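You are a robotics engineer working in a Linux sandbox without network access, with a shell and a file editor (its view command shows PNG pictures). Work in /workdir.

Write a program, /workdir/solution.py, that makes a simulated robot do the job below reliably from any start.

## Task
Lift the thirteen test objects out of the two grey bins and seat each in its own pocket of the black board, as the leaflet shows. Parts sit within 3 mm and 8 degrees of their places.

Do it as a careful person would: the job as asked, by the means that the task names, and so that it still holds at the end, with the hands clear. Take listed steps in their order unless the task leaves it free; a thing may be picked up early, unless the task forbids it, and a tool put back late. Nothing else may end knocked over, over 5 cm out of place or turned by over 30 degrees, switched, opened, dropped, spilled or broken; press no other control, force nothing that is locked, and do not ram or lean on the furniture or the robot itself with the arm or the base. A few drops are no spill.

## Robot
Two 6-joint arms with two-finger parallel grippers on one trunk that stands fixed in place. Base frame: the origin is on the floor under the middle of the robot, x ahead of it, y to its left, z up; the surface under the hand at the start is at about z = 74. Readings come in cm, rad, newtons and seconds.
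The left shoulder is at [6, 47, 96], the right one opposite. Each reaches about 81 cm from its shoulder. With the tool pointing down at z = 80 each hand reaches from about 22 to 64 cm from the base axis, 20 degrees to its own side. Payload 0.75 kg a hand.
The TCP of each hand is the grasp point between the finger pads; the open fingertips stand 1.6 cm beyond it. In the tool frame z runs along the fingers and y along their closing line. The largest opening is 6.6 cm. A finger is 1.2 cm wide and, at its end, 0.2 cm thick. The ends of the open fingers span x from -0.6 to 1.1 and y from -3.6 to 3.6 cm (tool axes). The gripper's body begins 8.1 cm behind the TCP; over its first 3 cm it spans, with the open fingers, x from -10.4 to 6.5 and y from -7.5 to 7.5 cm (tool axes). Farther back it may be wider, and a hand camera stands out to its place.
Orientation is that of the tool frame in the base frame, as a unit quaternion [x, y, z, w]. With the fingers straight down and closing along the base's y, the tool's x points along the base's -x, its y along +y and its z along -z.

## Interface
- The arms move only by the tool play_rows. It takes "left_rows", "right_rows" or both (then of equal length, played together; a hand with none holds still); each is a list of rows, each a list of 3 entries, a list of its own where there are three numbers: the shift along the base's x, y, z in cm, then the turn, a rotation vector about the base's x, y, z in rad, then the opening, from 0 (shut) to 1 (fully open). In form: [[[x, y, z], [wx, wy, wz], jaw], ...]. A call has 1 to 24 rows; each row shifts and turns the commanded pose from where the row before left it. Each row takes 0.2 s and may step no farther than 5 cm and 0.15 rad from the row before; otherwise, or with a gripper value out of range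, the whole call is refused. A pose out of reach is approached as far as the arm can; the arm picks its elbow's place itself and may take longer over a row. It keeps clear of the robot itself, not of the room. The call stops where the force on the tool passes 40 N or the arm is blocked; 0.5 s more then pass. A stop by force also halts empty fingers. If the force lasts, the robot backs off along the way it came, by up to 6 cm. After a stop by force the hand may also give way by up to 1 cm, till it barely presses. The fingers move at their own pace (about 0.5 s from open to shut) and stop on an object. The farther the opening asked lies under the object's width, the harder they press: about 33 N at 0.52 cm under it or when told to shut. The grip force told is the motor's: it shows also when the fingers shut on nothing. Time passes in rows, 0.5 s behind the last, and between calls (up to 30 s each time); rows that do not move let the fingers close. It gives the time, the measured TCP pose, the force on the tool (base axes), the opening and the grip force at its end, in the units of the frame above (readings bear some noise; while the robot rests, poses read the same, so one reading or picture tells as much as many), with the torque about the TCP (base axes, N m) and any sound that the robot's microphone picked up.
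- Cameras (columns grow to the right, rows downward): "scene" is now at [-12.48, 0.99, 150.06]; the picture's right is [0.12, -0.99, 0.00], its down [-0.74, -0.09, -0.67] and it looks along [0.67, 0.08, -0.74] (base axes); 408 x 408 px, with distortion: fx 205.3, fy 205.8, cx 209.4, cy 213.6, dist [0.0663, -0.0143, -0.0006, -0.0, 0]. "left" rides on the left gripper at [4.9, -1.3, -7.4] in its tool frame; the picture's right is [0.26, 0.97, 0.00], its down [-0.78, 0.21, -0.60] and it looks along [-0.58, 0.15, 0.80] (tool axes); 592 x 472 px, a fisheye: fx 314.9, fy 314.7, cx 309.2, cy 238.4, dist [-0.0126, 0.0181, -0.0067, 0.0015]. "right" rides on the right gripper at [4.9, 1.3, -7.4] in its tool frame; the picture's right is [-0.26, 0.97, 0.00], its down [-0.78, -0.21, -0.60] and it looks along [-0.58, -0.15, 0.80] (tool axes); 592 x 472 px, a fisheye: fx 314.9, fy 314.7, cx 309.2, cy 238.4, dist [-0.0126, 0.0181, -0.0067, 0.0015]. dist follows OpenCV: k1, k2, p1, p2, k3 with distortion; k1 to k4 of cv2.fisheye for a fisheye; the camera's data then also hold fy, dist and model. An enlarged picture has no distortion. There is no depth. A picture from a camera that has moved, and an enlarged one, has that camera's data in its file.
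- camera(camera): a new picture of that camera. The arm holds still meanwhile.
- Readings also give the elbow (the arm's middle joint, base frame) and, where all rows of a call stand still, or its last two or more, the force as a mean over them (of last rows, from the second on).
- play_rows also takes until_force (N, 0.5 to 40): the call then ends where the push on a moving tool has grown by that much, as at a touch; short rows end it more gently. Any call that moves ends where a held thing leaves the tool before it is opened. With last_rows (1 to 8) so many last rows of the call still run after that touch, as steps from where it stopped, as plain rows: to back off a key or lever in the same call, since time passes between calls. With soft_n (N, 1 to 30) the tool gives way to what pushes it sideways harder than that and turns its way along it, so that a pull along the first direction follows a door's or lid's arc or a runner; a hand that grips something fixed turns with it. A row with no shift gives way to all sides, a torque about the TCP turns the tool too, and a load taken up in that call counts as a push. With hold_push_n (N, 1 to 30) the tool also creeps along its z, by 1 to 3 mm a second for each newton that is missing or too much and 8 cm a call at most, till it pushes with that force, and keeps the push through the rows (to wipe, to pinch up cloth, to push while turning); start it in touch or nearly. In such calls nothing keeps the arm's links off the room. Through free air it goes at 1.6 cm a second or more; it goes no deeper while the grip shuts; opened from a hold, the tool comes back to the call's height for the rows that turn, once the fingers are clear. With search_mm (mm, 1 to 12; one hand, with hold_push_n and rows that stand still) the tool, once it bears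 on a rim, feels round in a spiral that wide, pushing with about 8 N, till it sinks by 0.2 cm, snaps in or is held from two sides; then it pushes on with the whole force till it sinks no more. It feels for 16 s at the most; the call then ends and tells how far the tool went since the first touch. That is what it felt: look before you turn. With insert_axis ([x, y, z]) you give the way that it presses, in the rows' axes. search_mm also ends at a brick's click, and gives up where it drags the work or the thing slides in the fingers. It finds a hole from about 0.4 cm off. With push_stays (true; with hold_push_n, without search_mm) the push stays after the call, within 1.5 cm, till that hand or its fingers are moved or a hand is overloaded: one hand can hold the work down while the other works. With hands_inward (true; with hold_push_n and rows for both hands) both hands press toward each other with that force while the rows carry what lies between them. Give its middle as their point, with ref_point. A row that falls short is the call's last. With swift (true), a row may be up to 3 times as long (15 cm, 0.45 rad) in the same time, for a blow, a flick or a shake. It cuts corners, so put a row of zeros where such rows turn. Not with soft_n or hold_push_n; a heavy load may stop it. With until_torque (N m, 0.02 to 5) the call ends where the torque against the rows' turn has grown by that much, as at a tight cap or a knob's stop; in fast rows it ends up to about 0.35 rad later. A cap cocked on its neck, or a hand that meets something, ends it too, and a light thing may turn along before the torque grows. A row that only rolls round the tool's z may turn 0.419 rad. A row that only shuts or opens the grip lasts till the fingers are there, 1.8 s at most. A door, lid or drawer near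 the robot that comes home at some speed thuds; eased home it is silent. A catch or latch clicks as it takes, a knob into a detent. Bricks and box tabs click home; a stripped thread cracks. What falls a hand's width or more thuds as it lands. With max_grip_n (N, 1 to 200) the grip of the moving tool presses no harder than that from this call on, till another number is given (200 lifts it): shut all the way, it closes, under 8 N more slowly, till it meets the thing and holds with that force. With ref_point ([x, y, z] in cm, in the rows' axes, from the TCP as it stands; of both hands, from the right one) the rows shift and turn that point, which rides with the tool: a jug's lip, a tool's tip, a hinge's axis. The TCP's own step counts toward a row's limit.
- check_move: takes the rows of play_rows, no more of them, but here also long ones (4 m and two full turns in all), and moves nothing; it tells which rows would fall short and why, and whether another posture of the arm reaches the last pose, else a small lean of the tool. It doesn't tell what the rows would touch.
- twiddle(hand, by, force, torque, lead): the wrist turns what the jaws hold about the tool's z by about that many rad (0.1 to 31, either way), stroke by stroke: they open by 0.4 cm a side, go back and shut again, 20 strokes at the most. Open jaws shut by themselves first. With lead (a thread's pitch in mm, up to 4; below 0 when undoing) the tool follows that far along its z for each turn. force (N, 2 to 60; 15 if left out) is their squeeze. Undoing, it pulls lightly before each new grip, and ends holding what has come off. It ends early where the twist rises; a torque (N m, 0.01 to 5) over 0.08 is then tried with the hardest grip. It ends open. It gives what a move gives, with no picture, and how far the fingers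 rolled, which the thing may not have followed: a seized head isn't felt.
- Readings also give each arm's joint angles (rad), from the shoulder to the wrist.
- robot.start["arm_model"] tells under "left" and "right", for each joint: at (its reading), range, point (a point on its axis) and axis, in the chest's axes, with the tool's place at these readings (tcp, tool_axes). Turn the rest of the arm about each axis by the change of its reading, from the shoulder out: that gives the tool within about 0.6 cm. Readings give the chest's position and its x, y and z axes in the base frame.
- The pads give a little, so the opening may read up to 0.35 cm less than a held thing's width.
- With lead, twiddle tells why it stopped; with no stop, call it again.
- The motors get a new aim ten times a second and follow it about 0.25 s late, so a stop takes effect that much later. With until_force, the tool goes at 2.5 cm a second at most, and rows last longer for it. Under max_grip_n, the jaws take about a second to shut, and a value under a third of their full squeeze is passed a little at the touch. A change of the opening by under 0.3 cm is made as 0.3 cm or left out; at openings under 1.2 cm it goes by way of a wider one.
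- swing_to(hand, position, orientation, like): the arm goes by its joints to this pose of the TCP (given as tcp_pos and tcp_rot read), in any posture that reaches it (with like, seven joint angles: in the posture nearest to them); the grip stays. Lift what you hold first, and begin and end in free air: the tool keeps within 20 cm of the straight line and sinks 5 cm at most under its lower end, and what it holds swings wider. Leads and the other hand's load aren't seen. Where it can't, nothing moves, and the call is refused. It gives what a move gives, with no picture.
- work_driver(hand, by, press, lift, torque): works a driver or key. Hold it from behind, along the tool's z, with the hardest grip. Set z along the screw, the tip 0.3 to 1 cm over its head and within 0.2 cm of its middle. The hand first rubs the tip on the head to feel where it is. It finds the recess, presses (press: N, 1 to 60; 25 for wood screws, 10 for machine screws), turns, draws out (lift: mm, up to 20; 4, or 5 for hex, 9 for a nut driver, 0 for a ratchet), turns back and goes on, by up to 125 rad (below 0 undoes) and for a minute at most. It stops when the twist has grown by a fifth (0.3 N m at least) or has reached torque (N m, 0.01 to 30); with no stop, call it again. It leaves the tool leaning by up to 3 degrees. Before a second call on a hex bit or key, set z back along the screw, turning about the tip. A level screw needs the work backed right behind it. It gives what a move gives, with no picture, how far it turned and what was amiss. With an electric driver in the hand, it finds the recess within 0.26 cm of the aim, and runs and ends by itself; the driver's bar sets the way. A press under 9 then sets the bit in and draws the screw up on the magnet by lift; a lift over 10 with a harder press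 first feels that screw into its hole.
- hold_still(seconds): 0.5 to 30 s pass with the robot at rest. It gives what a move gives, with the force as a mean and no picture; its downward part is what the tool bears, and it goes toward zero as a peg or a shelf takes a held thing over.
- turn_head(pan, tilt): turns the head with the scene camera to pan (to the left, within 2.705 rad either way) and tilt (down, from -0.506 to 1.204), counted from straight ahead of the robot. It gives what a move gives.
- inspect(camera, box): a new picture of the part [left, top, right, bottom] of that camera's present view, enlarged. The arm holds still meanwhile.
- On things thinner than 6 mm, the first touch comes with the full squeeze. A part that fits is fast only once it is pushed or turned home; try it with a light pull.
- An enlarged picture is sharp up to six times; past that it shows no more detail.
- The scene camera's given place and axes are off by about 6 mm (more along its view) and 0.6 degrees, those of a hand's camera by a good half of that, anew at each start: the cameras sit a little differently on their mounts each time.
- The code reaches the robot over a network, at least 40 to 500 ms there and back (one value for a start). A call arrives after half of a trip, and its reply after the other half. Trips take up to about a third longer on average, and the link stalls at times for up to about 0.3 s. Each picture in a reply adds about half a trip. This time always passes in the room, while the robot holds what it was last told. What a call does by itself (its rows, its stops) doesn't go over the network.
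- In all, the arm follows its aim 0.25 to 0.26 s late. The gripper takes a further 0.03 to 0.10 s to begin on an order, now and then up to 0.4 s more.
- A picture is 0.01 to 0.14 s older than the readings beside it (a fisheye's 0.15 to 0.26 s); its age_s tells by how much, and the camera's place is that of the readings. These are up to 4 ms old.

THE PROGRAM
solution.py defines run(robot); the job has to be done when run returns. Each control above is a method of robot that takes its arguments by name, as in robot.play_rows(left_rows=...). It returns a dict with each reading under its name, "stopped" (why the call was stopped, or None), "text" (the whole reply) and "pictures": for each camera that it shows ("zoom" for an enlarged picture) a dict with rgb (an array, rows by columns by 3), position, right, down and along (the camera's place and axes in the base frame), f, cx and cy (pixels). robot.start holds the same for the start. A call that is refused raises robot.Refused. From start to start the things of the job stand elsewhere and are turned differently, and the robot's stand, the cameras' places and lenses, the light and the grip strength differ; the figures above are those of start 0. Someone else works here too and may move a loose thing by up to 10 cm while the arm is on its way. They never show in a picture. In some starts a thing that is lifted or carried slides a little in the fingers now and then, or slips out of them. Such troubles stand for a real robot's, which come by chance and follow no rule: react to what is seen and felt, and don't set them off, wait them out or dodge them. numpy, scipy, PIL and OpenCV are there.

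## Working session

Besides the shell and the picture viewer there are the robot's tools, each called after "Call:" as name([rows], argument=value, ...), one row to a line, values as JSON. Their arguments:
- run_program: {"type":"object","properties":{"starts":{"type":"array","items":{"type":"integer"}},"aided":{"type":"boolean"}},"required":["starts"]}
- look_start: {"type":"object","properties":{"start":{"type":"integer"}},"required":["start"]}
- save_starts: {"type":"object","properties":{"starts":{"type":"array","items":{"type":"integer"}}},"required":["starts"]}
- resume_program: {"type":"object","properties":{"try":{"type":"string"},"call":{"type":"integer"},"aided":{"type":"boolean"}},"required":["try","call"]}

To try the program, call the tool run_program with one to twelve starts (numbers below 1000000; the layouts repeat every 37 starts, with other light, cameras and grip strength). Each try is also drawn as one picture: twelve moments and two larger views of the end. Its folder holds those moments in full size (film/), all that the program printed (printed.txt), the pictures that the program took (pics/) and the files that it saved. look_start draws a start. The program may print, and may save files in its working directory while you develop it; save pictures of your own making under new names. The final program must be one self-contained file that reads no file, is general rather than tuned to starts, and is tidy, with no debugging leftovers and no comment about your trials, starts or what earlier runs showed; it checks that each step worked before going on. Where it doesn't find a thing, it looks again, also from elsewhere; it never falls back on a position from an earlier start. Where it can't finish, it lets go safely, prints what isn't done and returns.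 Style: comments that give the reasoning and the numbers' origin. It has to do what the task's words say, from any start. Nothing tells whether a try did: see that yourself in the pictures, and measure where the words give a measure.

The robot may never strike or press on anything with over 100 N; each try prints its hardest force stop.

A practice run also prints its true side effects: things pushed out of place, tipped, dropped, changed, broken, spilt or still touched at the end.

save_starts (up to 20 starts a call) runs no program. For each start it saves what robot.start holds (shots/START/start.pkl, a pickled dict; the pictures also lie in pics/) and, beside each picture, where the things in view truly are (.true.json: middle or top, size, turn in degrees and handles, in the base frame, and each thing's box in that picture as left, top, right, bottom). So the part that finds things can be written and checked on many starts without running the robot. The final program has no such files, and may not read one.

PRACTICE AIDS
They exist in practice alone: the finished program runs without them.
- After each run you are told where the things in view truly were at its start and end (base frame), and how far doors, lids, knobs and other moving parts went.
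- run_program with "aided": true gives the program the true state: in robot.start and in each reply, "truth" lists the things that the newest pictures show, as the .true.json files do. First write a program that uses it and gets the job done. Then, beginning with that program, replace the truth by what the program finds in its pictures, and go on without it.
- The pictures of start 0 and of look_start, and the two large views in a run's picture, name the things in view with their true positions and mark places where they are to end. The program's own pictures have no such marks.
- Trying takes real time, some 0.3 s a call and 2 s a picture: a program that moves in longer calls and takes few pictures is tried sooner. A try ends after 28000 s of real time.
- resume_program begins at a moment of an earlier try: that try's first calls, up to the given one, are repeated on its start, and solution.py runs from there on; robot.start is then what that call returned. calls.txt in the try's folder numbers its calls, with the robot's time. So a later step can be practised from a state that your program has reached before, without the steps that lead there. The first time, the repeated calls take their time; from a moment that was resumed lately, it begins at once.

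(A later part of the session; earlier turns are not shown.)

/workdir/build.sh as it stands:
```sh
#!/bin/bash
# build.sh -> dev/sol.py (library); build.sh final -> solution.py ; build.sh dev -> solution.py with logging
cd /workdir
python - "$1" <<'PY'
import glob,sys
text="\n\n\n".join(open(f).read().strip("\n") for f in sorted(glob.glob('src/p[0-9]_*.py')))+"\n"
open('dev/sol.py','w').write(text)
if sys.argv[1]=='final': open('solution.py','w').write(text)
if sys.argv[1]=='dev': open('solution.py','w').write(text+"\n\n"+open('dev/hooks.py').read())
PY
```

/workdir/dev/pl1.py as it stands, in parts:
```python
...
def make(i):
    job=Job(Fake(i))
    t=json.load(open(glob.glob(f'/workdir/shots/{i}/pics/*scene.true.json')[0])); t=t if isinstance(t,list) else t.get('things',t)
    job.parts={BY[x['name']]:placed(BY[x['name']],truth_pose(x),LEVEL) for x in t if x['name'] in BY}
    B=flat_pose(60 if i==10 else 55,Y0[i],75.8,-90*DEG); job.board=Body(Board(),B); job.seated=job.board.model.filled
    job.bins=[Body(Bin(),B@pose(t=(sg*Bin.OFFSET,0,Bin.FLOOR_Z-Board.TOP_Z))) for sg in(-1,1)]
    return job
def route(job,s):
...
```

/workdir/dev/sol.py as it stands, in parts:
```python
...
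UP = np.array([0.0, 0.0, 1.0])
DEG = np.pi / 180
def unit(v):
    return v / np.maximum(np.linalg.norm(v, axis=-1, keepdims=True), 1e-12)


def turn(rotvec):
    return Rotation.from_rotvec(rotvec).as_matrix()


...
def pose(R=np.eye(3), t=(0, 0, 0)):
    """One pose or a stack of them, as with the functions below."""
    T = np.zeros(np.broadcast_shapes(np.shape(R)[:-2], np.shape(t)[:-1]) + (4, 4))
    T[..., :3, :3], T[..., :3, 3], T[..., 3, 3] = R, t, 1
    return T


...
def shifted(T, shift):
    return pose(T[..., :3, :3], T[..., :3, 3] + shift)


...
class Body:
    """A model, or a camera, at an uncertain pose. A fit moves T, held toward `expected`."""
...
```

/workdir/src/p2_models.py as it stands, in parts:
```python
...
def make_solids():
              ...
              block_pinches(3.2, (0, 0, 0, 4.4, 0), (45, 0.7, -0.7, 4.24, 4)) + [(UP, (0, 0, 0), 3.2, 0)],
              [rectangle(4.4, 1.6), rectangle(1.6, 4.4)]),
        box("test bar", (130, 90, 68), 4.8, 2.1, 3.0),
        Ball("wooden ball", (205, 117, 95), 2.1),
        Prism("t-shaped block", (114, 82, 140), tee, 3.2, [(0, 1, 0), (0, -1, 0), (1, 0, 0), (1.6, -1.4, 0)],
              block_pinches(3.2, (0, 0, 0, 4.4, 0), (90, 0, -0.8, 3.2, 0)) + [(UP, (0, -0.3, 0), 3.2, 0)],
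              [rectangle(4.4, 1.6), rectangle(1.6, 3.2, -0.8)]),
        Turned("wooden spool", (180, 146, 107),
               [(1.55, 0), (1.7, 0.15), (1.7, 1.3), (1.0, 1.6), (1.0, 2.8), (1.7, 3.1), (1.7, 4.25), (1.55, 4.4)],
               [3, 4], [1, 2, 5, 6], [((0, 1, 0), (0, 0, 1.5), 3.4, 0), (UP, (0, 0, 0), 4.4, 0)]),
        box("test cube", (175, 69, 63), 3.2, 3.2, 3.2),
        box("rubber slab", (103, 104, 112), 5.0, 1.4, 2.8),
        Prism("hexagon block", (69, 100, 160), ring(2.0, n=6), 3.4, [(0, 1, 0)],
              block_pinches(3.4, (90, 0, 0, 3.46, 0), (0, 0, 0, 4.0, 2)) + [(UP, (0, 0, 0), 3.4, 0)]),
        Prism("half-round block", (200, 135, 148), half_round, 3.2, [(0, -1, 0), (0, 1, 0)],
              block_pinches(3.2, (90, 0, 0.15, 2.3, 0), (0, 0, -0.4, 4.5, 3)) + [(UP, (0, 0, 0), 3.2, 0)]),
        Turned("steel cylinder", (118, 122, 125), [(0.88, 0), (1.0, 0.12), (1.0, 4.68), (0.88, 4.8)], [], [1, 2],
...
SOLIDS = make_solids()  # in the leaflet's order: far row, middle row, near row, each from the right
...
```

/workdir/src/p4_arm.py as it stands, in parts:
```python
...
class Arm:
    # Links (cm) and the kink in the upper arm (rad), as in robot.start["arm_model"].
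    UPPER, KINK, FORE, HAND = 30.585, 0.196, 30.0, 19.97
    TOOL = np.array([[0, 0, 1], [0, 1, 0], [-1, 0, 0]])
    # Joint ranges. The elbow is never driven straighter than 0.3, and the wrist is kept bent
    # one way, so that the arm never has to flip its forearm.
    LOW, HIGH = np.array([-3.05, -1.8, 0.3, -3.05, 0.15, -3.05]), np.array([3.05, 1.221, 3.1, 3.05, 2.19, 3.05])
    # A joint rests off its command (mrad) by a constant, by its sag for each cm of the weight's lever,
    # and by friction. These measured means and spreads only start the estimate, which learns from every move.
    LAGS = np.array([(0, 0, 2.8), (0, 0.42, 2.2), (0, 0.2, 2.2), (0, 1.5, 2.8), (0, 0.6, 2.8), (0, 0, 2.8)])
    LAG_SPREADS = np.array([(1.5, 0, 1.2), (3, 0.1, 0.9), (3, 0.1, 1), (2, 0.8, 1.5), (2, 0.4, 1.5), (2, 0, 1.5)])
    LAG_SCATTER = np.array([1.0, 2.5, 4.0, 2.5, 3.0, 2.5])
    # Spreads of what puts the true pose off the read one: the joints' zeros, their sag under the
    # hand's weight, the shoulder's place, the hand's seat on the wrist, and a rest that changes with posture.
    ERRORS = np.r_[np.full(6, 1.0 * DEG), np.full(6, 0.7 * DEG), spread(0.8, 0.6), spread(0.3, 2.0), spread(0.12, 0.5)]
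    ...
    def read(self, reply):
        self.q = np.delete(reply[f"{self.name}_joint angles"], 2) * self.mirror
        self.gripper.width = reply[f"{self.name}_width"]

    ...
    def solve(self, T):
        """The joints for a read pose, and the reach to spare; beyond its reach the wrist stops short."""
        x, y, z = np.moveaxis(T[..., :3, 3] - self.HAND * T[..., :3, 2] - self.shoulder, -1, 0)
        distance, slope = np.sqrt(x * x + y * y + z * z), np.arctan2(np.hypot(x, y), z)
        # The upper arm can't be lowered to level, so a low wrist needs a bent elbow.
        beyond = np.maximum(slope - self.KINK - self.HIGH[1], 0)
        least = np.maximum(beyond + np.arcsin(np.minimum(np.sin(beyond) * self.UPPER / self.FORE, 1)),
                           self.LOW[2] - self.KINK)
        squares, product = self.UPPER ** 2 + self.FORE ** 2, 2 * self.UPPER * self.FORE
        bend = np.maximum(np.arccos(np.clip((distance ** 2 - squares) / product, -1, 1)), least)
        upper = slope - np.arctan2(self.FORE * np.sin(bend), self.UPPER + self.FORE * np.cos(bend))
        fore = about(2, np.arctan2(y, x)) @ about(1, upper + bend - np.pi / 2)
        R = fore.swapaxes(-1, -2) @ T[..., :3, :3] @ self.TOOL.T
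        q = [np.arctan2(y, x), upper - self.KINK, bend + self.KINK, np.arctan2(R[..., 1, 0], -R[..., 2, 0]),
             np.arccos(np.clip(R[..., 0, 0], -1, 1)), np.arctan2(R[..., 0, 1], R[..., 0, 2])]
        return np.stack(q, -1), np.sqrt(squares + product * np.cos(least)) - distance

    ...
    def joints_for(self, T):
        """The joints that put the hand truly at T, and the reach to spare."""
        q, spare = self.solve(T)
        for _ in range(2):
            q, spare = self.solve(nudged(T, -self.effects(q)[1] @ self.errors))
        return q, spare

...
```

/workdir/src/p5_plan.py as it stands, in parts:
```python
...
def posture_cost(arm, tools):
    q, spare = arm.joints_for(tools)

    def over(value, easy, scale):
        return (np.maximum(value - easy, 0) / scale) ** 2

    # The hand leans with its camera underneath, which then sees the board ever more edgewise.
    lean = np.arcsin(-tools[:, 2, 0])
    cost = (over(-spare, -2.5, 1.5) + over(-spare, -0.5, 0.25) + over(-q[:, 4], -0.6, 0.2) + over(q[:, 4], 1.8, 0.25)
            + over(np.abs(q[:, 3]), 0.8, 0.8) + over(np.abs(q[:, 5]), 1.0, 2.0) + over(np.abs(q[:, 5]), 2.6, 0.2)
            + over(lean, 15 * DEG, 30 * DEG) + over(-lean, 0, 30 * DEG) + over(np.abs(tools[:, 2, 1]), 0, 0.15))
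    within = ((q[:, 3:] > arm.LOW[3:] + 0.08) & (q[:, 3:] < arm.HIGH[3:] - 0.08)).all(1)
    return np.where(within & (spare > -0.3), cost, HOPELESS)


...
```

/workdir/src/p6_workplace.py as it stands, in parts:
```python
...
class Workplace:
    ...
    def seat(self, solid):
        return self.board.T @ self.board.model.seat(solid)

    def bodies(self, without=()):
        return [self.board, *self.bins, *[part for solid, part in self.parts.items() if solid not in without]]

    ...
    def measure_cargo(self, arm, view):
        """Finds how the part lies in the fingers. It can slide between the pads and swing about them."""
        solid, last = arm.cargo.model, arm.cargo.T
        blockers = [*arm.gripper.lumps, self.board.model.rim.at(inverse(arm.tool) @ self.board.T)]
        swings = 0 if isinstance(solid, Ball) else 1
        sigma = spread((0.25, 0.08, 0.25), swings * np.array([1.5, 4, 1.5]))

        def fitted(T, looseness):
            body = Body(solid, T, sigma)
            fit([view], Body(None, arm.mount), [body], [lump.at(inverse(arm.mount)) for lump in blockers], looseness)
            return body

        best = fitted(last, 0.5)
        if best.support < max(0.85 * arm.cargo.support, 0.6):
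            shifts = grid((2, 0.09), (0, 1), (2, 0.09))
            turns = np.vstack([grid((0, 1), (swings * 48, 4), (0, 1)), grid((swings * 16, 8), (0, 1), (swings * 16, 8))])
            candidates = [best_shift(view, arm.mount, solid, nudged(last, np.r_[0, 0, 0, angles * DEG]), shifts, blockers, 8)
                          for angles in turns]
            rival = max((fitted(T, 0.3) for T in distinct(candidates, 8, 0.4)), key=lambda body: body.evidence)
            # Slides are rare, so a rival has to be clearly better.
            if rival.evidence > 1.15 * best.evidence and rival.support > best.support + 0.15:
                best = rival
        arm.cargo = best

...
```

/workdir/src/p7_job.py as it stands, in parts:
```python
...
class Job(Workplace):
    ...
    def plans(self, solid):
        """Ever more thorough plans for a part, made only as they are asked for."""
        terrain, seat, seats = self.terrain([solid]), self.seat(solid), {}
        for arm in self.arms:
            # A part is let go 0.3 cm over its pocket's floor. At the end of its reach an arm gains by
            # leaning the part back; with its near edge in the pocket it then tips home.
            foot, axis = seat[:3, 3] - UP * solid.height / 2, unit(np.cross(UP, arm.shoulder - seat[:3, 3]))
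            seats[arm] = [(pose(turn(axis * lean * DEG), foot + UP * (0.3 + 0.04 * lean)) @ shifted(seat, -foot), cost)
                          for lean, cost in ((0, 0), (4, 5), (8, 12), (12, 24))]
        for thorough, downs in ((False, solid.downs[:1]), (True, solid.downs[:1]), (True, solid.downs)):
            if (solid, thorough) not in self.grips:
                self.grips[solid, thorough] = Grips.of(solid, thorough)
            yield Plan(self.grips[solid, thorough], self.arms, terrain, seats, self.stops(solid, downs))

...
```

```bash
cd /workdir && python - <<'EOF'
p='src/p2_models.py'; t=open(p).read()
t=t.replace("[(1.55, 0), (1.7, 0.15), (1.7, 1.3), (1.0, 1.6), (1.0, 2.8), (1.7, 3.1), (1.7, 4.25), (1.55, 4.4)]","[(1.58, 0), (1.7, 0.12), (1.7, 1.4), (1.0, 1.7), (1.0, 2.7), (1.7, 3.0), (1.7, 4.28), (1.58, 4.4)]")
open(p,'w').write(t)
p='src/p4_arm.py'; t=open(p).read()
t=t.replace("np.array([-3.05, -1.8, 0.3, -3.05, 0.15, -3.05])","np.array([-3.05, -1.8, 0.3, -3.05, 0.08, -3.05])")
t=t.replace('''        # The upper arm can't be lowered to level, so a low wrist needs a bent elbow.
        beyond = np.maximum(slope - self.KINK - self.HIGH[1], 0)''','''        # The upper arm can't be lowered to level, so a low wrist needs a bent elbow. It sags 7 mrad past its command.
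        beyond = np.maximum(slope - self.KINK - self.HIGH[1] - 0.007, 0)''')
open(p,'w').write(t)
p='src/p5_plan.py'; t=open(p).read()
t=t.replace("arm.LOW[3:] + 0.08) & (q[:, 3:] < arm.HIGH[3:] - 0.08)","arm.LOW[3:] + 0.05) & (q[:, 3:] < arm.HIGH[3:] - 0.05)")
open(p,'w').write(t)
p='src/p6_workplace.py'; t=open(p).read()
t=t.replace("swings * np.array([1.5, 4, 1.5]))","swings * np.array([1.5, 4, 2.5]))")
open(p,'w').write(t)
EOF
./build.sh; cd dev; cat > pl2.py <<'EOF'
from pl1 import *
import pl1
def desc(arm,T):
    q,sp=arm.joints_for(T); return '%s l%3.0f sp%4.1f j4 %.1f j5 %.2f'%(arm.name[0],np.degrees(np.arcsin(-T[2,0])),sp,q[3],q[4])
pl1.desc=desc
for dx,dy in [eval(a) for a in sys.argv[1:]]:
    job=make(10); print('board',60+dx,5+dy)
    for b in job.bodies(): b.T=shifted(b.T,np.array([dx,dy,0]))
    for s in SOLIDS[:4]:
        print(route(job,s)); job.parts[s]=Body(s,job.seat(s)); job.seated.add(s)
EOF
python pl2.py 0,0 0.4,0 0,5 0,-5 0,-10
```

```text
board 60 5
oval blo 9s | 16 w2.8 g0 l l  5 sp15.2 j4 -0.0 j5 0.79 z1.0 | 10 w4.6 g3 r l 55 sp 4.4 j4 -1.1 j5 1.10 -> 5 r l 55 sp 0.7 j4 -0.9 j5 0.34 t0
triangle 22s | 34 w3.9 g0 r l 10 sp12.6 j4 -0.1 j5 0.78 z1.0 | 30 w3.9 g8 l l 55 sp 2.6 j4 1.1 j5 1.22 -> 20 l l 59 sp-0.1 j4 0.7 j5 0.21 t4
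small sk 0s | 5 w2.7 g0 l l 40 sp 5.1 j4 0.8 j5 1.08 -> 3 l l 40 sp 0.5 j4 0.1 j5 0.60 t0
cross bl 2s | 6 w4.4 g0 r l 15 sp 3.2 j4 0.2 j5 1.02 z1.0 | 2 w4.4 g0 l l 40 sp 7.3 j4 0.9 j5 0.85 -> 1 l l 40 sp 2.2 j4 0.6 j5 0.67 t0
board 60.4 5
oval blo 7s | 17 w2.8 g0 l l -5 sp11.4 j4 0.0 j5 1.04 z1.0 | 11 w4.6 g3 r l 55 sp 4.3 j4 -1.1 j5 1.10 -> 6 r l 55 sp 0.4 j4 -0.8 j5 0.35 t0
triangle 27s | 41 w3.9 g0 r l 15 sp13.7 j4 -0.2 j5 0.68 z1.0 | 37 w3.9 g8 l l 55 sp 2.5 j4 1.1 j5 1.21 -> 27 l l 63 sp 0.0 j4 1.3 j5 0.14 t8
small sk 0s | 5 w2.7 g0 l l 45 sp 4.5 j4 0.9 j5 1.12 -> 3 l l 45 sp 1.1 j4 -0.3 j5 0.46 t0
cross bl 2s | 6 w4.4 g0 r l 15 sp 2.8 j4 0.2 j5 1.03 z1.0 | 2 w4.4 g0 l l 40 sp 7.3 j4 -0.9 j5 0.83 -> 1 l l 40 sp 1.9 j4 0.6 j5 0.69 t0
board 60 10
oval blo 2s HOPELESS
triangle 2s | 9 w3.9 g0 r l 10 sp10.4 j4 -0.1 j5 0.85 z1.0 | 5 w3.9 g0 l l 45 sp 3.2 j4 0.9 j5 1.15 -> 4 l l 45 sp 0.4 j4 0.1 j5 0.48 t0
small sk 0s | 2 w2.7 g0 l l 35 sp 1.7 j4 0.6 j5 1.35 -> 1 l l 35 sp 1.9 j4 -0.0 j5 0.63 t0
cross bl 2s | 5 w4.4 g0 r l 20 sp 2.7 j4 0.2 j5 0.95 z1.0 | 1 w4.4 g0 l l 30 sp 8.8 j4 -0.6 j5 0.66 -> 1 l l 30 sp 2.6 j4 0.3 j5 0.78 t0
board 60 0
oval blo 4s | 11 w2.8 g0 l l  5 sp13.3 j4 -0.0 j5 0.83 z1.0 | 6 w4.6 g3 r l 40 sp 8.3 j4 -0.9 j5 0.76 -> 2 r l 40 sp 1.3 j4 -0.3 j5 0.58 t0
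triangle 2s | 17 w3.9 g0 r l 50 sp 6.6 j4 0.8 j5 1.42 -> 15 r l 54 sp 0.2 j4 -0.4 j5 0.28 t4
small sk 0s | 15 w2.7 g0 l l  5 sp 2.4 j4 -0.1 j5 1.29 z1.0 | 11 w2.7 g0 l l 55 sp 3.5 j4 -1.1 j5 1.17 -> 9 l l 55 sp 0.2 j4 -0.4 j5 0.24 t0
cross bl 2s | 9 w4.4 g0 r l 15 sp 4.9 j4 0.2 j5 0.96 z1.0 | 5 w4.4 g0 l l 50 sp 3.5 j4 1.0 j5 1.16 -> 3 l l 50 sp 0.6 j4 0.9 j5 0.67 t0
board 60 -5
oval blo 4s | 8 w2.8 g0 l l  5 sp11.0 j4 -0.0 j5 0.89 z1.0 | 3 w4.8 g1 r l 40 sp 7.3 j4 -0.9 j5 0.85 -> 1 r l 40 sp 2.2 j4 -0.6 j5 0.67 t0
triangle 0s | 5 w3.9 g0 r l 40 sp 8.2 j4 0.6 j5 1.34 -> 4 r l 40 sp 0.5 j4 -0.1 j5 0.60 t0
small sk 5s | 20 w2.7 g0 l l 10 sp 2.2 j4 -0.2 j5 1.29 z1.0 | 15 w1.8 g5 r l 60 sp 2.2 j4 -1.1 j5 1.36 -> 8 r l 60 sp 0.5 j4 -0.6 j5 0.22 t0
cross bl 3s | 12 w4.4 g0 r l 15 sp 6.1 j4 0.2 j5 0.93 z1.0 | 8 w4.2 g4 l l 45 sp 3.9 j4 0.9 j5 1.14 -> 3 l l 45 sp 0.6 j4 -0.4 j5 0.51 t0
```

```bash
cd /workdir && python - <<'EOF'
p='src/p7_job.py'; t=open(p).read()
old=t[t.index("            # A part is let go 0.3 cm over"):t.index("        for thorough, downs in")]
new='''            # A part is let go 0.3 cm over its pocket's floor. It is aimed 0.05 cm short, because a hand that
            # meets the chamfer gives way outward: into the pocket from the near side, but onto the rim from the far one.
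            # At the end of its reach an arm gains by leaning the part back; with its near edge in the pocket it then tips home.
            foot, inward = seat[:3, 3] - UP * solid.height / 2, unit((arm.shoulder - seat[:3, 3]) * (1 - UP))
            seats[arm] = [(pose(turn(np.cross(UP, inward) * lean * DEG), foot + 0.05 * inward + UP * (0.3 + 0.04 * lean))
                           @ shifted(seat, -foot), cost) for lean, cost in ((0, 0), (4, 5), (8, 12), (12, 24))]
'''
t=t.replace(old,new)
open(p,'w').write(t)
EOF
cat > dev/tweak.py <<'EOF'
ROWS=[[s for s in SOLIDS if s.name=='triangle block']]
import builtins
def print(*a,**k):
    if k or 'triangle' in str(a[0]): builtins.print(*a,**k)
EOF
./build.sh dev
```

```text
(no output)
```

Call:
run_program(starts=[10,47,84], aided=true)

```text
start 10: the program ran to its end; ended at 227 s after 73 calls; force stops 0; side effects: none; picture: runs/016_start10/film.png
truly, at the start (base frame, cm): cross block middle [61.9, -22.0, 76.0], turned -126.0 degrees; small skittle middle [63.7, 49.1, 77.6], turned -70.0 degrees; triangle block middle [53.1, -29.2, 76.0], turned -129.0 degrees; oval block middle [49.7, 31.4, 75.9], turned 138.0 degrees; test cube middle [70.1, -22.4, 76.0], turned 144.0 degrees; wooden spool middle [64.5, -29.9, 76.6], turned 47.0 degrees; t-shaped block middle [56.5, 32.7, 76.0], turned 68.0 degrees; wooden ball middle [56.7, 39.2, 76.5], turned -91.0 degrees; test bar middle [51.4, -20.2, 75.9], turned -121.0 degrees; steel cylinder middle [64.2, 32.9, 76.8], turned -170.0 degrees; half-round block middle [67.7, 43.3, 76.0], turned 119.0 degrees; hexagon block middle [54.1, 45.4, 76.1], turned -103.0 degrees; rubber slab middle [60.1, -36.6, 75.8], turned -8.0 degrees
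truly, at the end (base frame, cm): cross block middle [61.9, -22.0, 76.0], turned -126.0 degrees; small skittle middle [63.7, 49.1, 77.6], turned -70.0 degrees; triangle block middle [67.7, 1.5, 76.2], turned -90.0 degrees; oval block middle [49.7, 31.4, 75.9], turned 138.0 degrees; test cube middle [70.1, -22.4, 76.0], turned 144.0 degrees; wooden spool middle [64.5, -29.9, 76.6], turned 47.0 degrees; t-shaped block middle [56.5, 32.7, 76.0], turned 68.0 degrees; wooden ball middle [56.7, 39.2, 76.5], turned -91.0 degrees; test bar middle [51.4, -20.2, 75.9], turned -121.0 degrees; steel cylinder middle [64.2, 32.9, 76.8], turned -170.0 degrees; half-round block middle [67.7, 43.3, 76.0], turned 119.0 degrees; hexagon block middle [54.1, 45.4, 76.1], turned -103.0 degrees; rubber slab middle [60.1, -36.6, 75.8], turned -8.0 degrees

start 47: the program ran to its end; ended at 219 s after 73 calls; force stops 0; side effects: none; picture: runs/016_start47/film.png
truly, at the start (base frame, cm): cross block middle [61.9, -22.0, 76.0], turned -126.0 degrees; small skittle middle [63.7, 49.1, 77.6], turned -70.0 degrees; triangle block middle [53.1, -29.2, 76.0], turned -129.0 degrees; oval block middle [49.7, 31.4, 75.9], turned 138.0 degrees; test cube middle [70.1, -22.4, 76.0], turned 144.0 degrees; wooden spool middle [64.5, -29.9, 76.6], turned 47.0 degrees; t-shaped block middle [56.5, 32.7, 76.0], turned 68.0 degrees; wooden ball middle [56.7, 39.2, 76.5], turned -91.0 degrees; test bar middle [51.4, -20.2, 75.9], turned -121.0 degrees; steel cylinder middle [64.2, 32.9, 76.8], turned -170.0 degrees; half-round block middle [67.7, 43.3, 76.0], turned 119.0 degrees; hexagon block middle [54.1, 45.4, 76.1], turned -103.0 degrees; rubber slab middle [60.1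, -36.6, 75.8], turned -8.0 degrees; toothed slider middle [51.8, -91.9, 75.7], turned 80.0 degrees; guide channel middle [39.5, -97.0, 74.8], turned -86.0 degrees
truly, at the end (base frame, cm): cross block middle [61.9, -22.0, 76.0], turned -126.0 degrees; small skittle middle [63.7, 49.1, 77.6], turned -70.0 degrees; triangle block middle [67.8, 1.5, 76.2], turned -90.0 degrees; oval block middle [49.7, 31.4, 75.9], turned 138.0 degrees; test cube middle [70.1, -22.4, 76.0], turned 144.0 degrees; wooden spool middle [64.5, -29.9, 76.6], turned 47.0 degrees; t-shaped block middle [56.5, 32.7, 76.0], turned 68.0 degrees; wooden ball middle [56.7, 39.2, 76.5], turned -91.0 degrees; test bar middle [51.4, -20.2, 75.9], turned -121.0 degrees; steel cylinder middle [64.2, 32.9, 76.8], turned -170.0 degrees; half-round block middle [67.7, 43.3, 76.0], turned 119.0 degrees; hexagon block middle [54.1, 45.4, 76.1], turned -103.0 degrees; rubber slab middle [60.1, -36.6, 75.8], turned -8.0 degrees

start 84: the program ran to its end; ended at 223 s after 88 calls; force stops 0; side effects: none; picture: runs/016_start84/film.png
truly, at the start (base frame, cm): cross block middle [61.9, -22.0, 76.0], turned -126.0 degrees; small skittle middle [63.7, 49.1, 77.6], turned -70.0 degrees; triangle block middle [53.1, -29.2, 76.0], turned -129.0 degrees; oval block middle [49.7, 31.4, 75.9], turned 138.0 degrees; test cube middle [70.1, -22.4, 76.0], turned 144.0 degrees; wooden spool middle [64.5, -29.9, 76.6], turned 47.0 degrees; t-shaped block middle [56.5, 32.7, 76.0], turned 68.0 degrees; wooden ball middle [56.7, 39.2, 76.5], turned -91.0 degrees; test bar middle [51.4, -20.2, 75.9], turned -121.0 degrees; steel cylinder middle [64.2, 32.9, 76.8], turned -170.0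 degrees; half-round block middle [67.7, 43.3, 76.0], turned 119.0 degrees; hexagon block middle [54.1, 45.4, 76.1], turned -103.0 degrees; rubber slab middle [60.1, -36.6, 75.8], turned -8.0 degrees
truly, at the end (base frame, cm): cross block middle [61.9, -22.0, 76.0], turned -126.0 degrees; small skittle middle [63.7, 49.1, 77.6], turned -70.0 degrees; triangle block middle [66.7, 2.0, 76.2], turned 30.0 degrees; oval block middle [49.7, 31.4, 75.9], turned 138.0 degrees; test cube middle [70.1, -22.4, 76.0], turned 144.0 degrees; wooden spool middle [64.5, -29.9, 76.6], turned 47.0 degrees; t-shaped block middle [56.5, 32.7, 76.0], turned 68.0 degrees; wooden ball middle [56.7, 39.2, 76.5], turned -91.0 degrees; test bar middle [51.4, -20.2, 75.9], turned -121.0 degrees; steel cylinder middle [64.2, 32.9, 76.8], turned -170.0 degrees; half-round block middle [67.7, 43.3, 76.0], turned 119.0 degrees; hexagon block middle [54.1, 45.4, 76.1], turned -103.0 degrees; rubber slab middle [60.1, -36.6, 75.8], turned -8.0 degrees
```

```bash
cd /workdir && ls && ls dev && cat dev/tweak.py; wc -l src/*.py; cat build.sh
```

```text
build.sh
dev
pics
runs
shots
solution.py
src
start0
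__pycache__
a.png
b.png
base.py
bins0.pkl
board0.pkl
c1.py
c2.py
c3.py
f1.py
f2.py
finger.pkl
fr1.py
fr2.py
fr3.py
fr4.py
hooks.py
ins.py
k1.py
k2.py
lib0.py
m1.py
m2.py
m3.py
m4.py
mv.py
objviews.pkl
pl1.py
pl2.py
rights.png
s1.py
s2.py
s3.py
s4.py
s5.py
sc.pkl
scene0.pkl
scenes.png
sm.py
sol.py
solution_013.py
tweak.py
v1.py
v2.py
v3.py
v4.py
v5.py
vl.py
ROWS=[[s for s in SOLIDS if s.name=='triangle block']]
import builtins
def print(*a,**k):
    if k or 'triangle' in str(a[0]): builtins.print(*a,**k)
  166 src/p1_geometry.py
  389 src/p2_models.py
  307 src/p3_vision.py
  241 src/p4_arm.py
  157 src/p5_plan.py
  197 src/p6_workplace.py
  369 src/p7_job.py
 1826 total
#!/bin/bash
# build.sh -> dev/sol.py (library); build.sh final -> solution.py ; build.sh dev -> solution.py with logging
cd /workdir
python - "$1" <<'PY'
import glob,sys
text="\n\n\n".join(open(f).read().strip("\n") for f in sorted(glob.glob('src/p[0-9]_*.py')))+"\n"
open('dev/sol.py','w').write(text)
if sys.argv[1]=='final': open('solution.py','w').write(text)
if sys.argv[1]=='dev': open('solution.py','w').write(text+"\n\n"+open('dev/hooks.py').read())
PY
```

```bash
cd /workdir && rm dev/tweak.py && cat src/p1_geometry.py src/p2_models.py | cut -c1-170 | head -330
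```

```text
import copy
import itertools

import cv2
import numpy as np
from scipy.linalg import block_diag
from scipy.spatial import ConvexHull
from scipy.spatial.transform import Rotation

# ----------------------------------------------------------------------------------------------
# Geometry. Lengths are in cm, poses are 4 x 4 matrices.
# ----------------------------------------------------------------------------------------------

UP = np.array([0.0, 0.0, 1.0])
DEG = np.pi / 180


def unit(v):
    return v / np.maximum(np.linalg.norm(v, axis=-1, keepdims=True), 1e-12)


def turn(rotvec):
    return Rotation.from_rotvec(rotvec).as_matrix()


def about(axis, angle):
    return turn(np.multiply.outer(angle, np.eye(3)[axis]))


def pose(R=np.eye(3), t=(0, 0, 0)):
    """One pose or a stack of them, as with the functions below."""
    T = np.zeros(np.broadcast_shapes(np.shape(R)[:-2], np.shape(t)[:-1]) + (4, 4))
    T[..., :3, :3], T[..., :3, 3], T[..., 3, 3] = R, t, 1
    return T


def flat_pose(x, y, z, yaw):
    return pose(about(2, yaw), (x, y, z))


def inverse(T):
    return np.linalg.inv(T)


def moved(T, points):
    return points @ T[..., :3, :3].swapaxes(-1, -2) + (T[:3, 3] if T.ndim == 2 else T[:, None, :3, 3])


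def shifted(T, shift):
    return pose(T[..., :3, :3], T[..., :3, 3] + shift)


def nudged(T, step):
    """T shifted by step[:3] and turned about its own origin by the rotation vector step[3:]."""
    return pose(turn(step[..., 3:]) @ T[..., :3, :3], T[..., :3, 3] + step[..., :3])


def gap(T, base):
    """The step for which nudged(base, step) is T."""
    rotation = Rotation.from_matrix(T[..., :3, :3] @ base[..., :3, :3].swapaxes(-1, -2))
    return np.concatenate([T[..., :3, 3] - base[..., :3, 3], rotation.as_rotvec()], -1)


def carried(T, lever):
    """Maps a small step in T's own axes to the step, in outer axes, of a point `lever` away from T."""
    M = np.zeros(np.shape(lever)[:-1] + (6, 6))
    M[..., :3, :3] = M[..., 3:, 3:] = T[..., :3, :3]
    M[..., :3, 3:] = np.cross(T[..., :3, :3], np.asarray(lever)[..., None], axis=-2)
    return M


def length(v):
    return np.linalg.norm(v, axis=-1)


def ring(a, b=None, n=48, span=2 * np.pi):
    angle = np.linspace(0, span, n, endpoint=span < 6)
    return np.c_[a * np.cos(angle), (a if b is None else b) * np.sin(angle)]


def rectangle(w, h, y=0.0):
    return np.array([[w, h], [-w, h], [-w, -h], [w, -h]]) / 2 + [0, y]


def at_height(outline, z):
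    return np.c_[outline, np.full(len(outline), z)]


def side_normals(outline):
    """Outward normals of the sides of an anticlockwise outline; side i starts at corner i."""
    along = unit(np.roll(outline, -1, 0) - outline)
    return np.c_[along[:, 1], -along[:, 0]]


def grown(outline, by):
    after = side_normals(outline)
    before = np.roll(after, 1, 0)
    return outline + by * (after + before) / (1 + (after * before).sum(1))[:, None]


def inside(outline, points):
    a, b = outline, np.roll(outline, -1, 0)
    x, y = points[:, :1], points[:, 1:2]
    crosses = (a[:, 1] > y) != (b[:, 1] > y)
    slope = (b[:, 0] - a[:, 0]) / np.where(a[:, 1] == b[:, 1], 1, b[:, 1] - a[:, 1])
    return (crosses & (x < a[:, 0] + (y - a[:, 1]) * slope)).sum(1) % 2 == 1


def along_lines(starts, ends, step):
    """Points about `step` apart on straight lines, their directions and the line each is on."""
    total = np.r_[0, np.cumsum(length(ends - starts))]
    count = max(int(total[-1] / step), 1)
    s = (np.arange(count) + 0.5) * total[-1] / count
    line = np.searchsorted(total, s) - 1
    direction = unit(ends - starts)[line]
    return starts[line] + direction * (s - total[line])[:, None], direction, line


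def along_loop(outline, z, step):
    corners = at_height(outline, z)
    return along_lines(corners, np.roll(corners, -1, 0), step)


class Convex:
    """A convex lump, kept as its face planes: it hides things and is kept clear of."""

    def __init__(self, corners, planes=None):
        self.corners = np.asarray(corners, float)
        if planes is None:
            hull = ConvexHull(self.corners)
            self.corners = self.corners[hull.vertices]
            planes = np.unique(hull.equations.round(5), axis=0)
        self.planes = planes
        self.centre = (self.corners.min(0) + self.corners.max(0)) / 2
        self.radius = np.linalg.norm(self.corners - self.centre, axis=1).max()

    def at(self, T):
        normals = self.planes[:, :3] @ T[:3, :3].T
        return Convex(moved(T, self.corners), np.c_[normals, self.planes[:, 3] - normals @ T[:3, 3]])

    def distance(self, points):
        """Distance to the farthest face plane: exact beside a face, too small beside an edge."""
        return (points @ self.planes[:, :3].T + self.planes[:, 3]).max(-1)

    def hides(self, eye, points, margin):
        """Which lines of sight from eye to points pass through the lump grown by margin."""
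        sight, to_centre = points - eye, self.centre - eye
        share = np.clip(sight @ to_centre / (sight * sight).sum(1), 0, 1)
        near = np.linalg.norm(sight * share[:, None] - to_centre, axis=1) < self.radius + max(margin, 0) * 2
        if near.any():
            height = self.planes[:, :3] @ eye + self.planes[:, 3] - margin
            rate = sight[near] @ self.planes[:, :3].T
            meet = -height / np.where(np.abs(rate) < 1e-9, 1e-9, rate)
            enter = np.where(rate < 0, meet, 0).max(1)
            leave = np.where(rate >= 0, meet, 1).min(1)
            near[near] = enter < np.minimum(leave, 1)
        return near


def hidden(lumps, eye, points, margin):
    result = np.zeros(len(points), bool)
    for lump in lumps:
        result |= lump.hides(eye, points, margin)
    return result


# ----------------------------------------------------------------------------------------------
# The kit. Its dimensions were measured by fitting these models to enlarged pictures. Only shapes
# are given here: where anything stands is always taken from the pictures.
# ----------------------------------------------------------------------------------------------

TABLE_Z = 74.0
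BEVEL = 0.05  # the parts' edges are broken by this much, which shrinks their outlines

# An edge sample carries a key: the way log(RGB) changes from outside to inside. As a difference
# of logarithms it doesn't depend on exposure or colour cast. The zero key takes any change.
ANY, DARKER, LIGHTER = np.zeros(3), -np.ones(3) / 3 ** 0.5, np.ones(3) / 3 ** 0.5


def chroma(rgb):
    logs = np.log(np.asarray(rgb, np.float32) + 12)  # 12 keeps the grain of black from growing
    return logs - logs.mean(-1, keepdims=True)


def edge_samples(eye, points, directions, outward, keys, keep=True):
    """Rows of point, direction and key; the direction is such that direction x sight is outward."""
    sign = np.sign((np.cross(directions, points - eye) * outward).sum(1, keepdims=True) + 1e-12)
    rows = np.c_[points, directions * sign, np.broadcast_to(keys, points.shape)]
    return rows[np.broadcast_to(keep, len(rows))]


class Model:
    """Something that can be fitted to a picture: it has `lumps`, and `edges(eye, step)` gives its edge samples."""

    CLARITY = 1.0  # how much of its outline shows, compared with that of a coloured block


class Solid(Model):
    """A test object, in a frame at half its height with z up as it sits in its pocket.

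    downs: the directions that can point down when it lies on something flat.
    pinches: (closing axis, middle of the two contacts, width, cost) of the ways to grip it.
    """

    axial = False  # looks the same at any turn about z

    def __init__(self, name, rgb, outline, height, lumps, downs, pinches):
        self.name, self.outline, self.height, self.lumps = name, outline, height, lumps
        self.chroma = chroma(rgb)
        self.coloured = np.linalg.norm(self.chroma) > 0.2
        self.key = unit(self.chroma) if self.coloured else ANY
        self.hull = Convex(np.vstack([lump.corners for lump in lumps]))
        self.downs = [-UP] + [unit(np.array(d, float)) for d in downs]
        self.pinches = [(unit(np.array(a, float)), np.array(m, float), w, c) for a, m, w, c in pinches]
        self.twins = self.find_twins()
        spins = about(2, np.arange(0, 360, 10) * DEG) if self.axial else [np.eye(3)]
        self.turns = pose(np.array([spin @ twin for twin in self.twins for spin in spins]))

    def find_twins(self):
        """The turns after which the solid looks the same."""
        spins = [turn(UP * a) for a in np.arange(0, 360, 30) * DEG]
        tips = [turn(np.array(v) * 90 * DEG) for v in
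                ((0, 0, 0), (2, 0, 0), (1, 0, 0), (-1, 0, 0), (0, 1, 0), (0, -1, 0))]
        corners = self.hull.corners
        return [R for R in (s @ t for t in tips for s in spins[:1 if self.axial else None])
                if np.abs(self.hull.distance(corners @ R.T)).max() < 0.03]

    def like(self, T, other):
        """Of the poses that look the same as T, the one least turned from `other`."""
        options = [T[:3, :3] @ twin for twin in self.twins]
        if self.axial:
            spins = [R.T @ other[:3, :3] for R in options]
            options = [R @ turn(UP * np.arctan2(s[1, 0] - s[0, 1], s[0, 0] + s[1, 1]))
                       for R, s in zip(options, spins)]
        return pose(max(options, key=lambda R: np.trace(R.T @ other[:3, :3])), T[:3, 3])

    def resting(self, down, x, y, floor, yaw):
        """The pose on a level floor with the direction `down` pointing down."""
        tip = Rotation.align_vectors([-UP], [down])[0].as_matrix()
        return pose(turn(UP * yaw) @ tip, (x, y, floor + (self.hull.corners @ down).max()))

    def slants(self):
        """Downward directions about 20 degrees apart that all look different, for a solid that lies askew."""
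        z, spiral = np.linspace(-1, 1, 400), np.arange(400) * 2.4  # the golden angle spreads them evenly
        kept = []
        for down in np.c_[np.sqrt(1 - z * z) * np.cos(spiral), np.sqrt(1 - z * z) * np.sin(spiral), z]:
            if all((self.turns[:, :3, :3] @ down @ other).max() < np.cos(18 * DEG) for other in kept):
                kept.append(down)
        return kept

    def yaws(self, down, step):
        """The turns about the vertical that give different looks, about `step` apart."""
        if self.axial and abs(down[2]) > 0.9:
            return np.zeros(1)
        order = sum(twin @ down @ down > 0.99 for twin in self.twins)
        order = len(self.twins) if self.axial else order
        return np.linspace(0, 2 * np.pi / order, int(np.ceil(2 * np.pi / order / step)), endpoint=False)

    def edges(self, eye, step):
        rows = self.raw_edges(eye, step)
        if len(self.lumps) > 1:
            rows = rows[~hidden(self.lumps, eye, rows[:, :3], -0.08)]
            # An outline seen against the solid itself shows no change of colour.
            beside = rows[:, :3] + 0.15 * unit(np.cross(rows[:, 3:6], rows[:, :3] - eye))
            rows[hidden(self.lumps, eye, beside + 8 * unit(beside - eye), 0), 6:] = ANY
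        return rows

    def creases(self, eye, points, directions, a, b, sharp=True):
        """Samples of the visible edges between faces with the normals a and b."""
        facing_a, facing_b = ((unit(eye - points) * normal).sum(1) for normal in (a, b))
        rim = (facing_a > 0) != (facing_b > 0)
        # A broken edge shows as an outline where its bevel meets the face that is seen more steeply.
        flatter = np.where((np.abs(facing_a) < np.abs(facing_b))[:, None], a, b)
        inward = -unit(a + b - flatter * ((a + b) * flatter).sum(1, keepdims=True))
        points = points + BEVEL * inward * (rim & sharp)[:, None]
        # A crease beside a face that is seen within 3 degrees of edgewise merges with the outline.
        return edge_samples(eye, points, directions, a + b, self.key * rim[:, None],
                            rim | (sharp & (np.minimum(facing_a, facing_b) > 0.05)))


class Prism(Solid):
    def __init__(self, name, rgb, outline, height, downs, pinches, pieces=None):
        lumps = [Convex(np.vstack([at_height(p, height / 2), at_height(p, -height / 2)]))
                 for p in pieces or [outline[::1 + len(outline) // 24]]]
        super().__init__(name, rgb, outline, height, lumps, downs, pinches)

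    def raw_edges(self, eye, step):
        sides, half = at_height(side_normals(self.outline), 0), self.height / 2
        rows = []
        for end in (1, -1):
            points, directions, side = along_loop(self.outline, end * half, step)
            rows.append(self.creases(eye, points, directions, sides[side], np.tile(end * UP, (len(side), 1))))
        before = np.roll(sides, 1, 0)
        sharp = (sides * before).sum(1) < 0.9
        sight = eye - at_height(self.outline, 0)
        shown = sharp | (((sight * sides).sum(1) > 0) != ((sight * before).sum(1) > 0))
        if shown.any():
            corners = self.outline[shown]
            points, directions, i = along_lines(at_height(corners, -half), at_height(corners, half), step)
            rows.append(self.creases(eye, points, directions, sides[shown][i], before[shown][i], sharp[shown][i]))
        return np.vstack(rows)


class Turned(Solid):
    """A lathe-turned solid. Its profile runs from foot to top as (radius, height above the foot).

    It is convex between the profile's points `cuts`; the rings at the points `creased` show as lines."""

    axial = True
    CLARITY = 0.8  # rounded sides of a dull colour shade off into what is behind them

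    def __init__(self, name, rgb, profile, cuts, creased, pinches):
        height = profile[-1][1]
        self.profile, self.creased = np.array(profile, float) - [0, height / 2], creased
        lumps = [Convex(np.vstack([at_height(ring(r, n=16), z) for r, z in self.profile[a:b + 1]]))
                 for a, b in zip([0] + cuts, cuts + [len(profile)])]
        super().__init__(name, rgb, ring(self.profile[:, 0].max()), height, lumps, [(1, 0, 0)], pinches)

    def raw_edges(self, eye, step):
        slopes = np.vstack([[0, -1], side_normals(self.profile)[:-1], [0, 1]])
        rows = []

        def swept(radial, z, angle):
            return np.c_[radial * np.cos(angle), radial * np.sin(angle), z + 0 * angle]

        for i, ((r, z), a, b) in enumerate(zip(self.profile, slopes[:-1], slopes[1:])):
            angle = np.linspace(0, 2 * np.pi, int(2 * np.pi * r / step) + 1, endpoint=False)
            points, sight = swept(r, z, angle), eye - swept(r, z, angle)
            na, nb = swept(*a, angle), swept(*b, angle)
            sees_a, sees_b = (sight * na).sum(1) > 0, (sight * nb).sum(1) > 0
```

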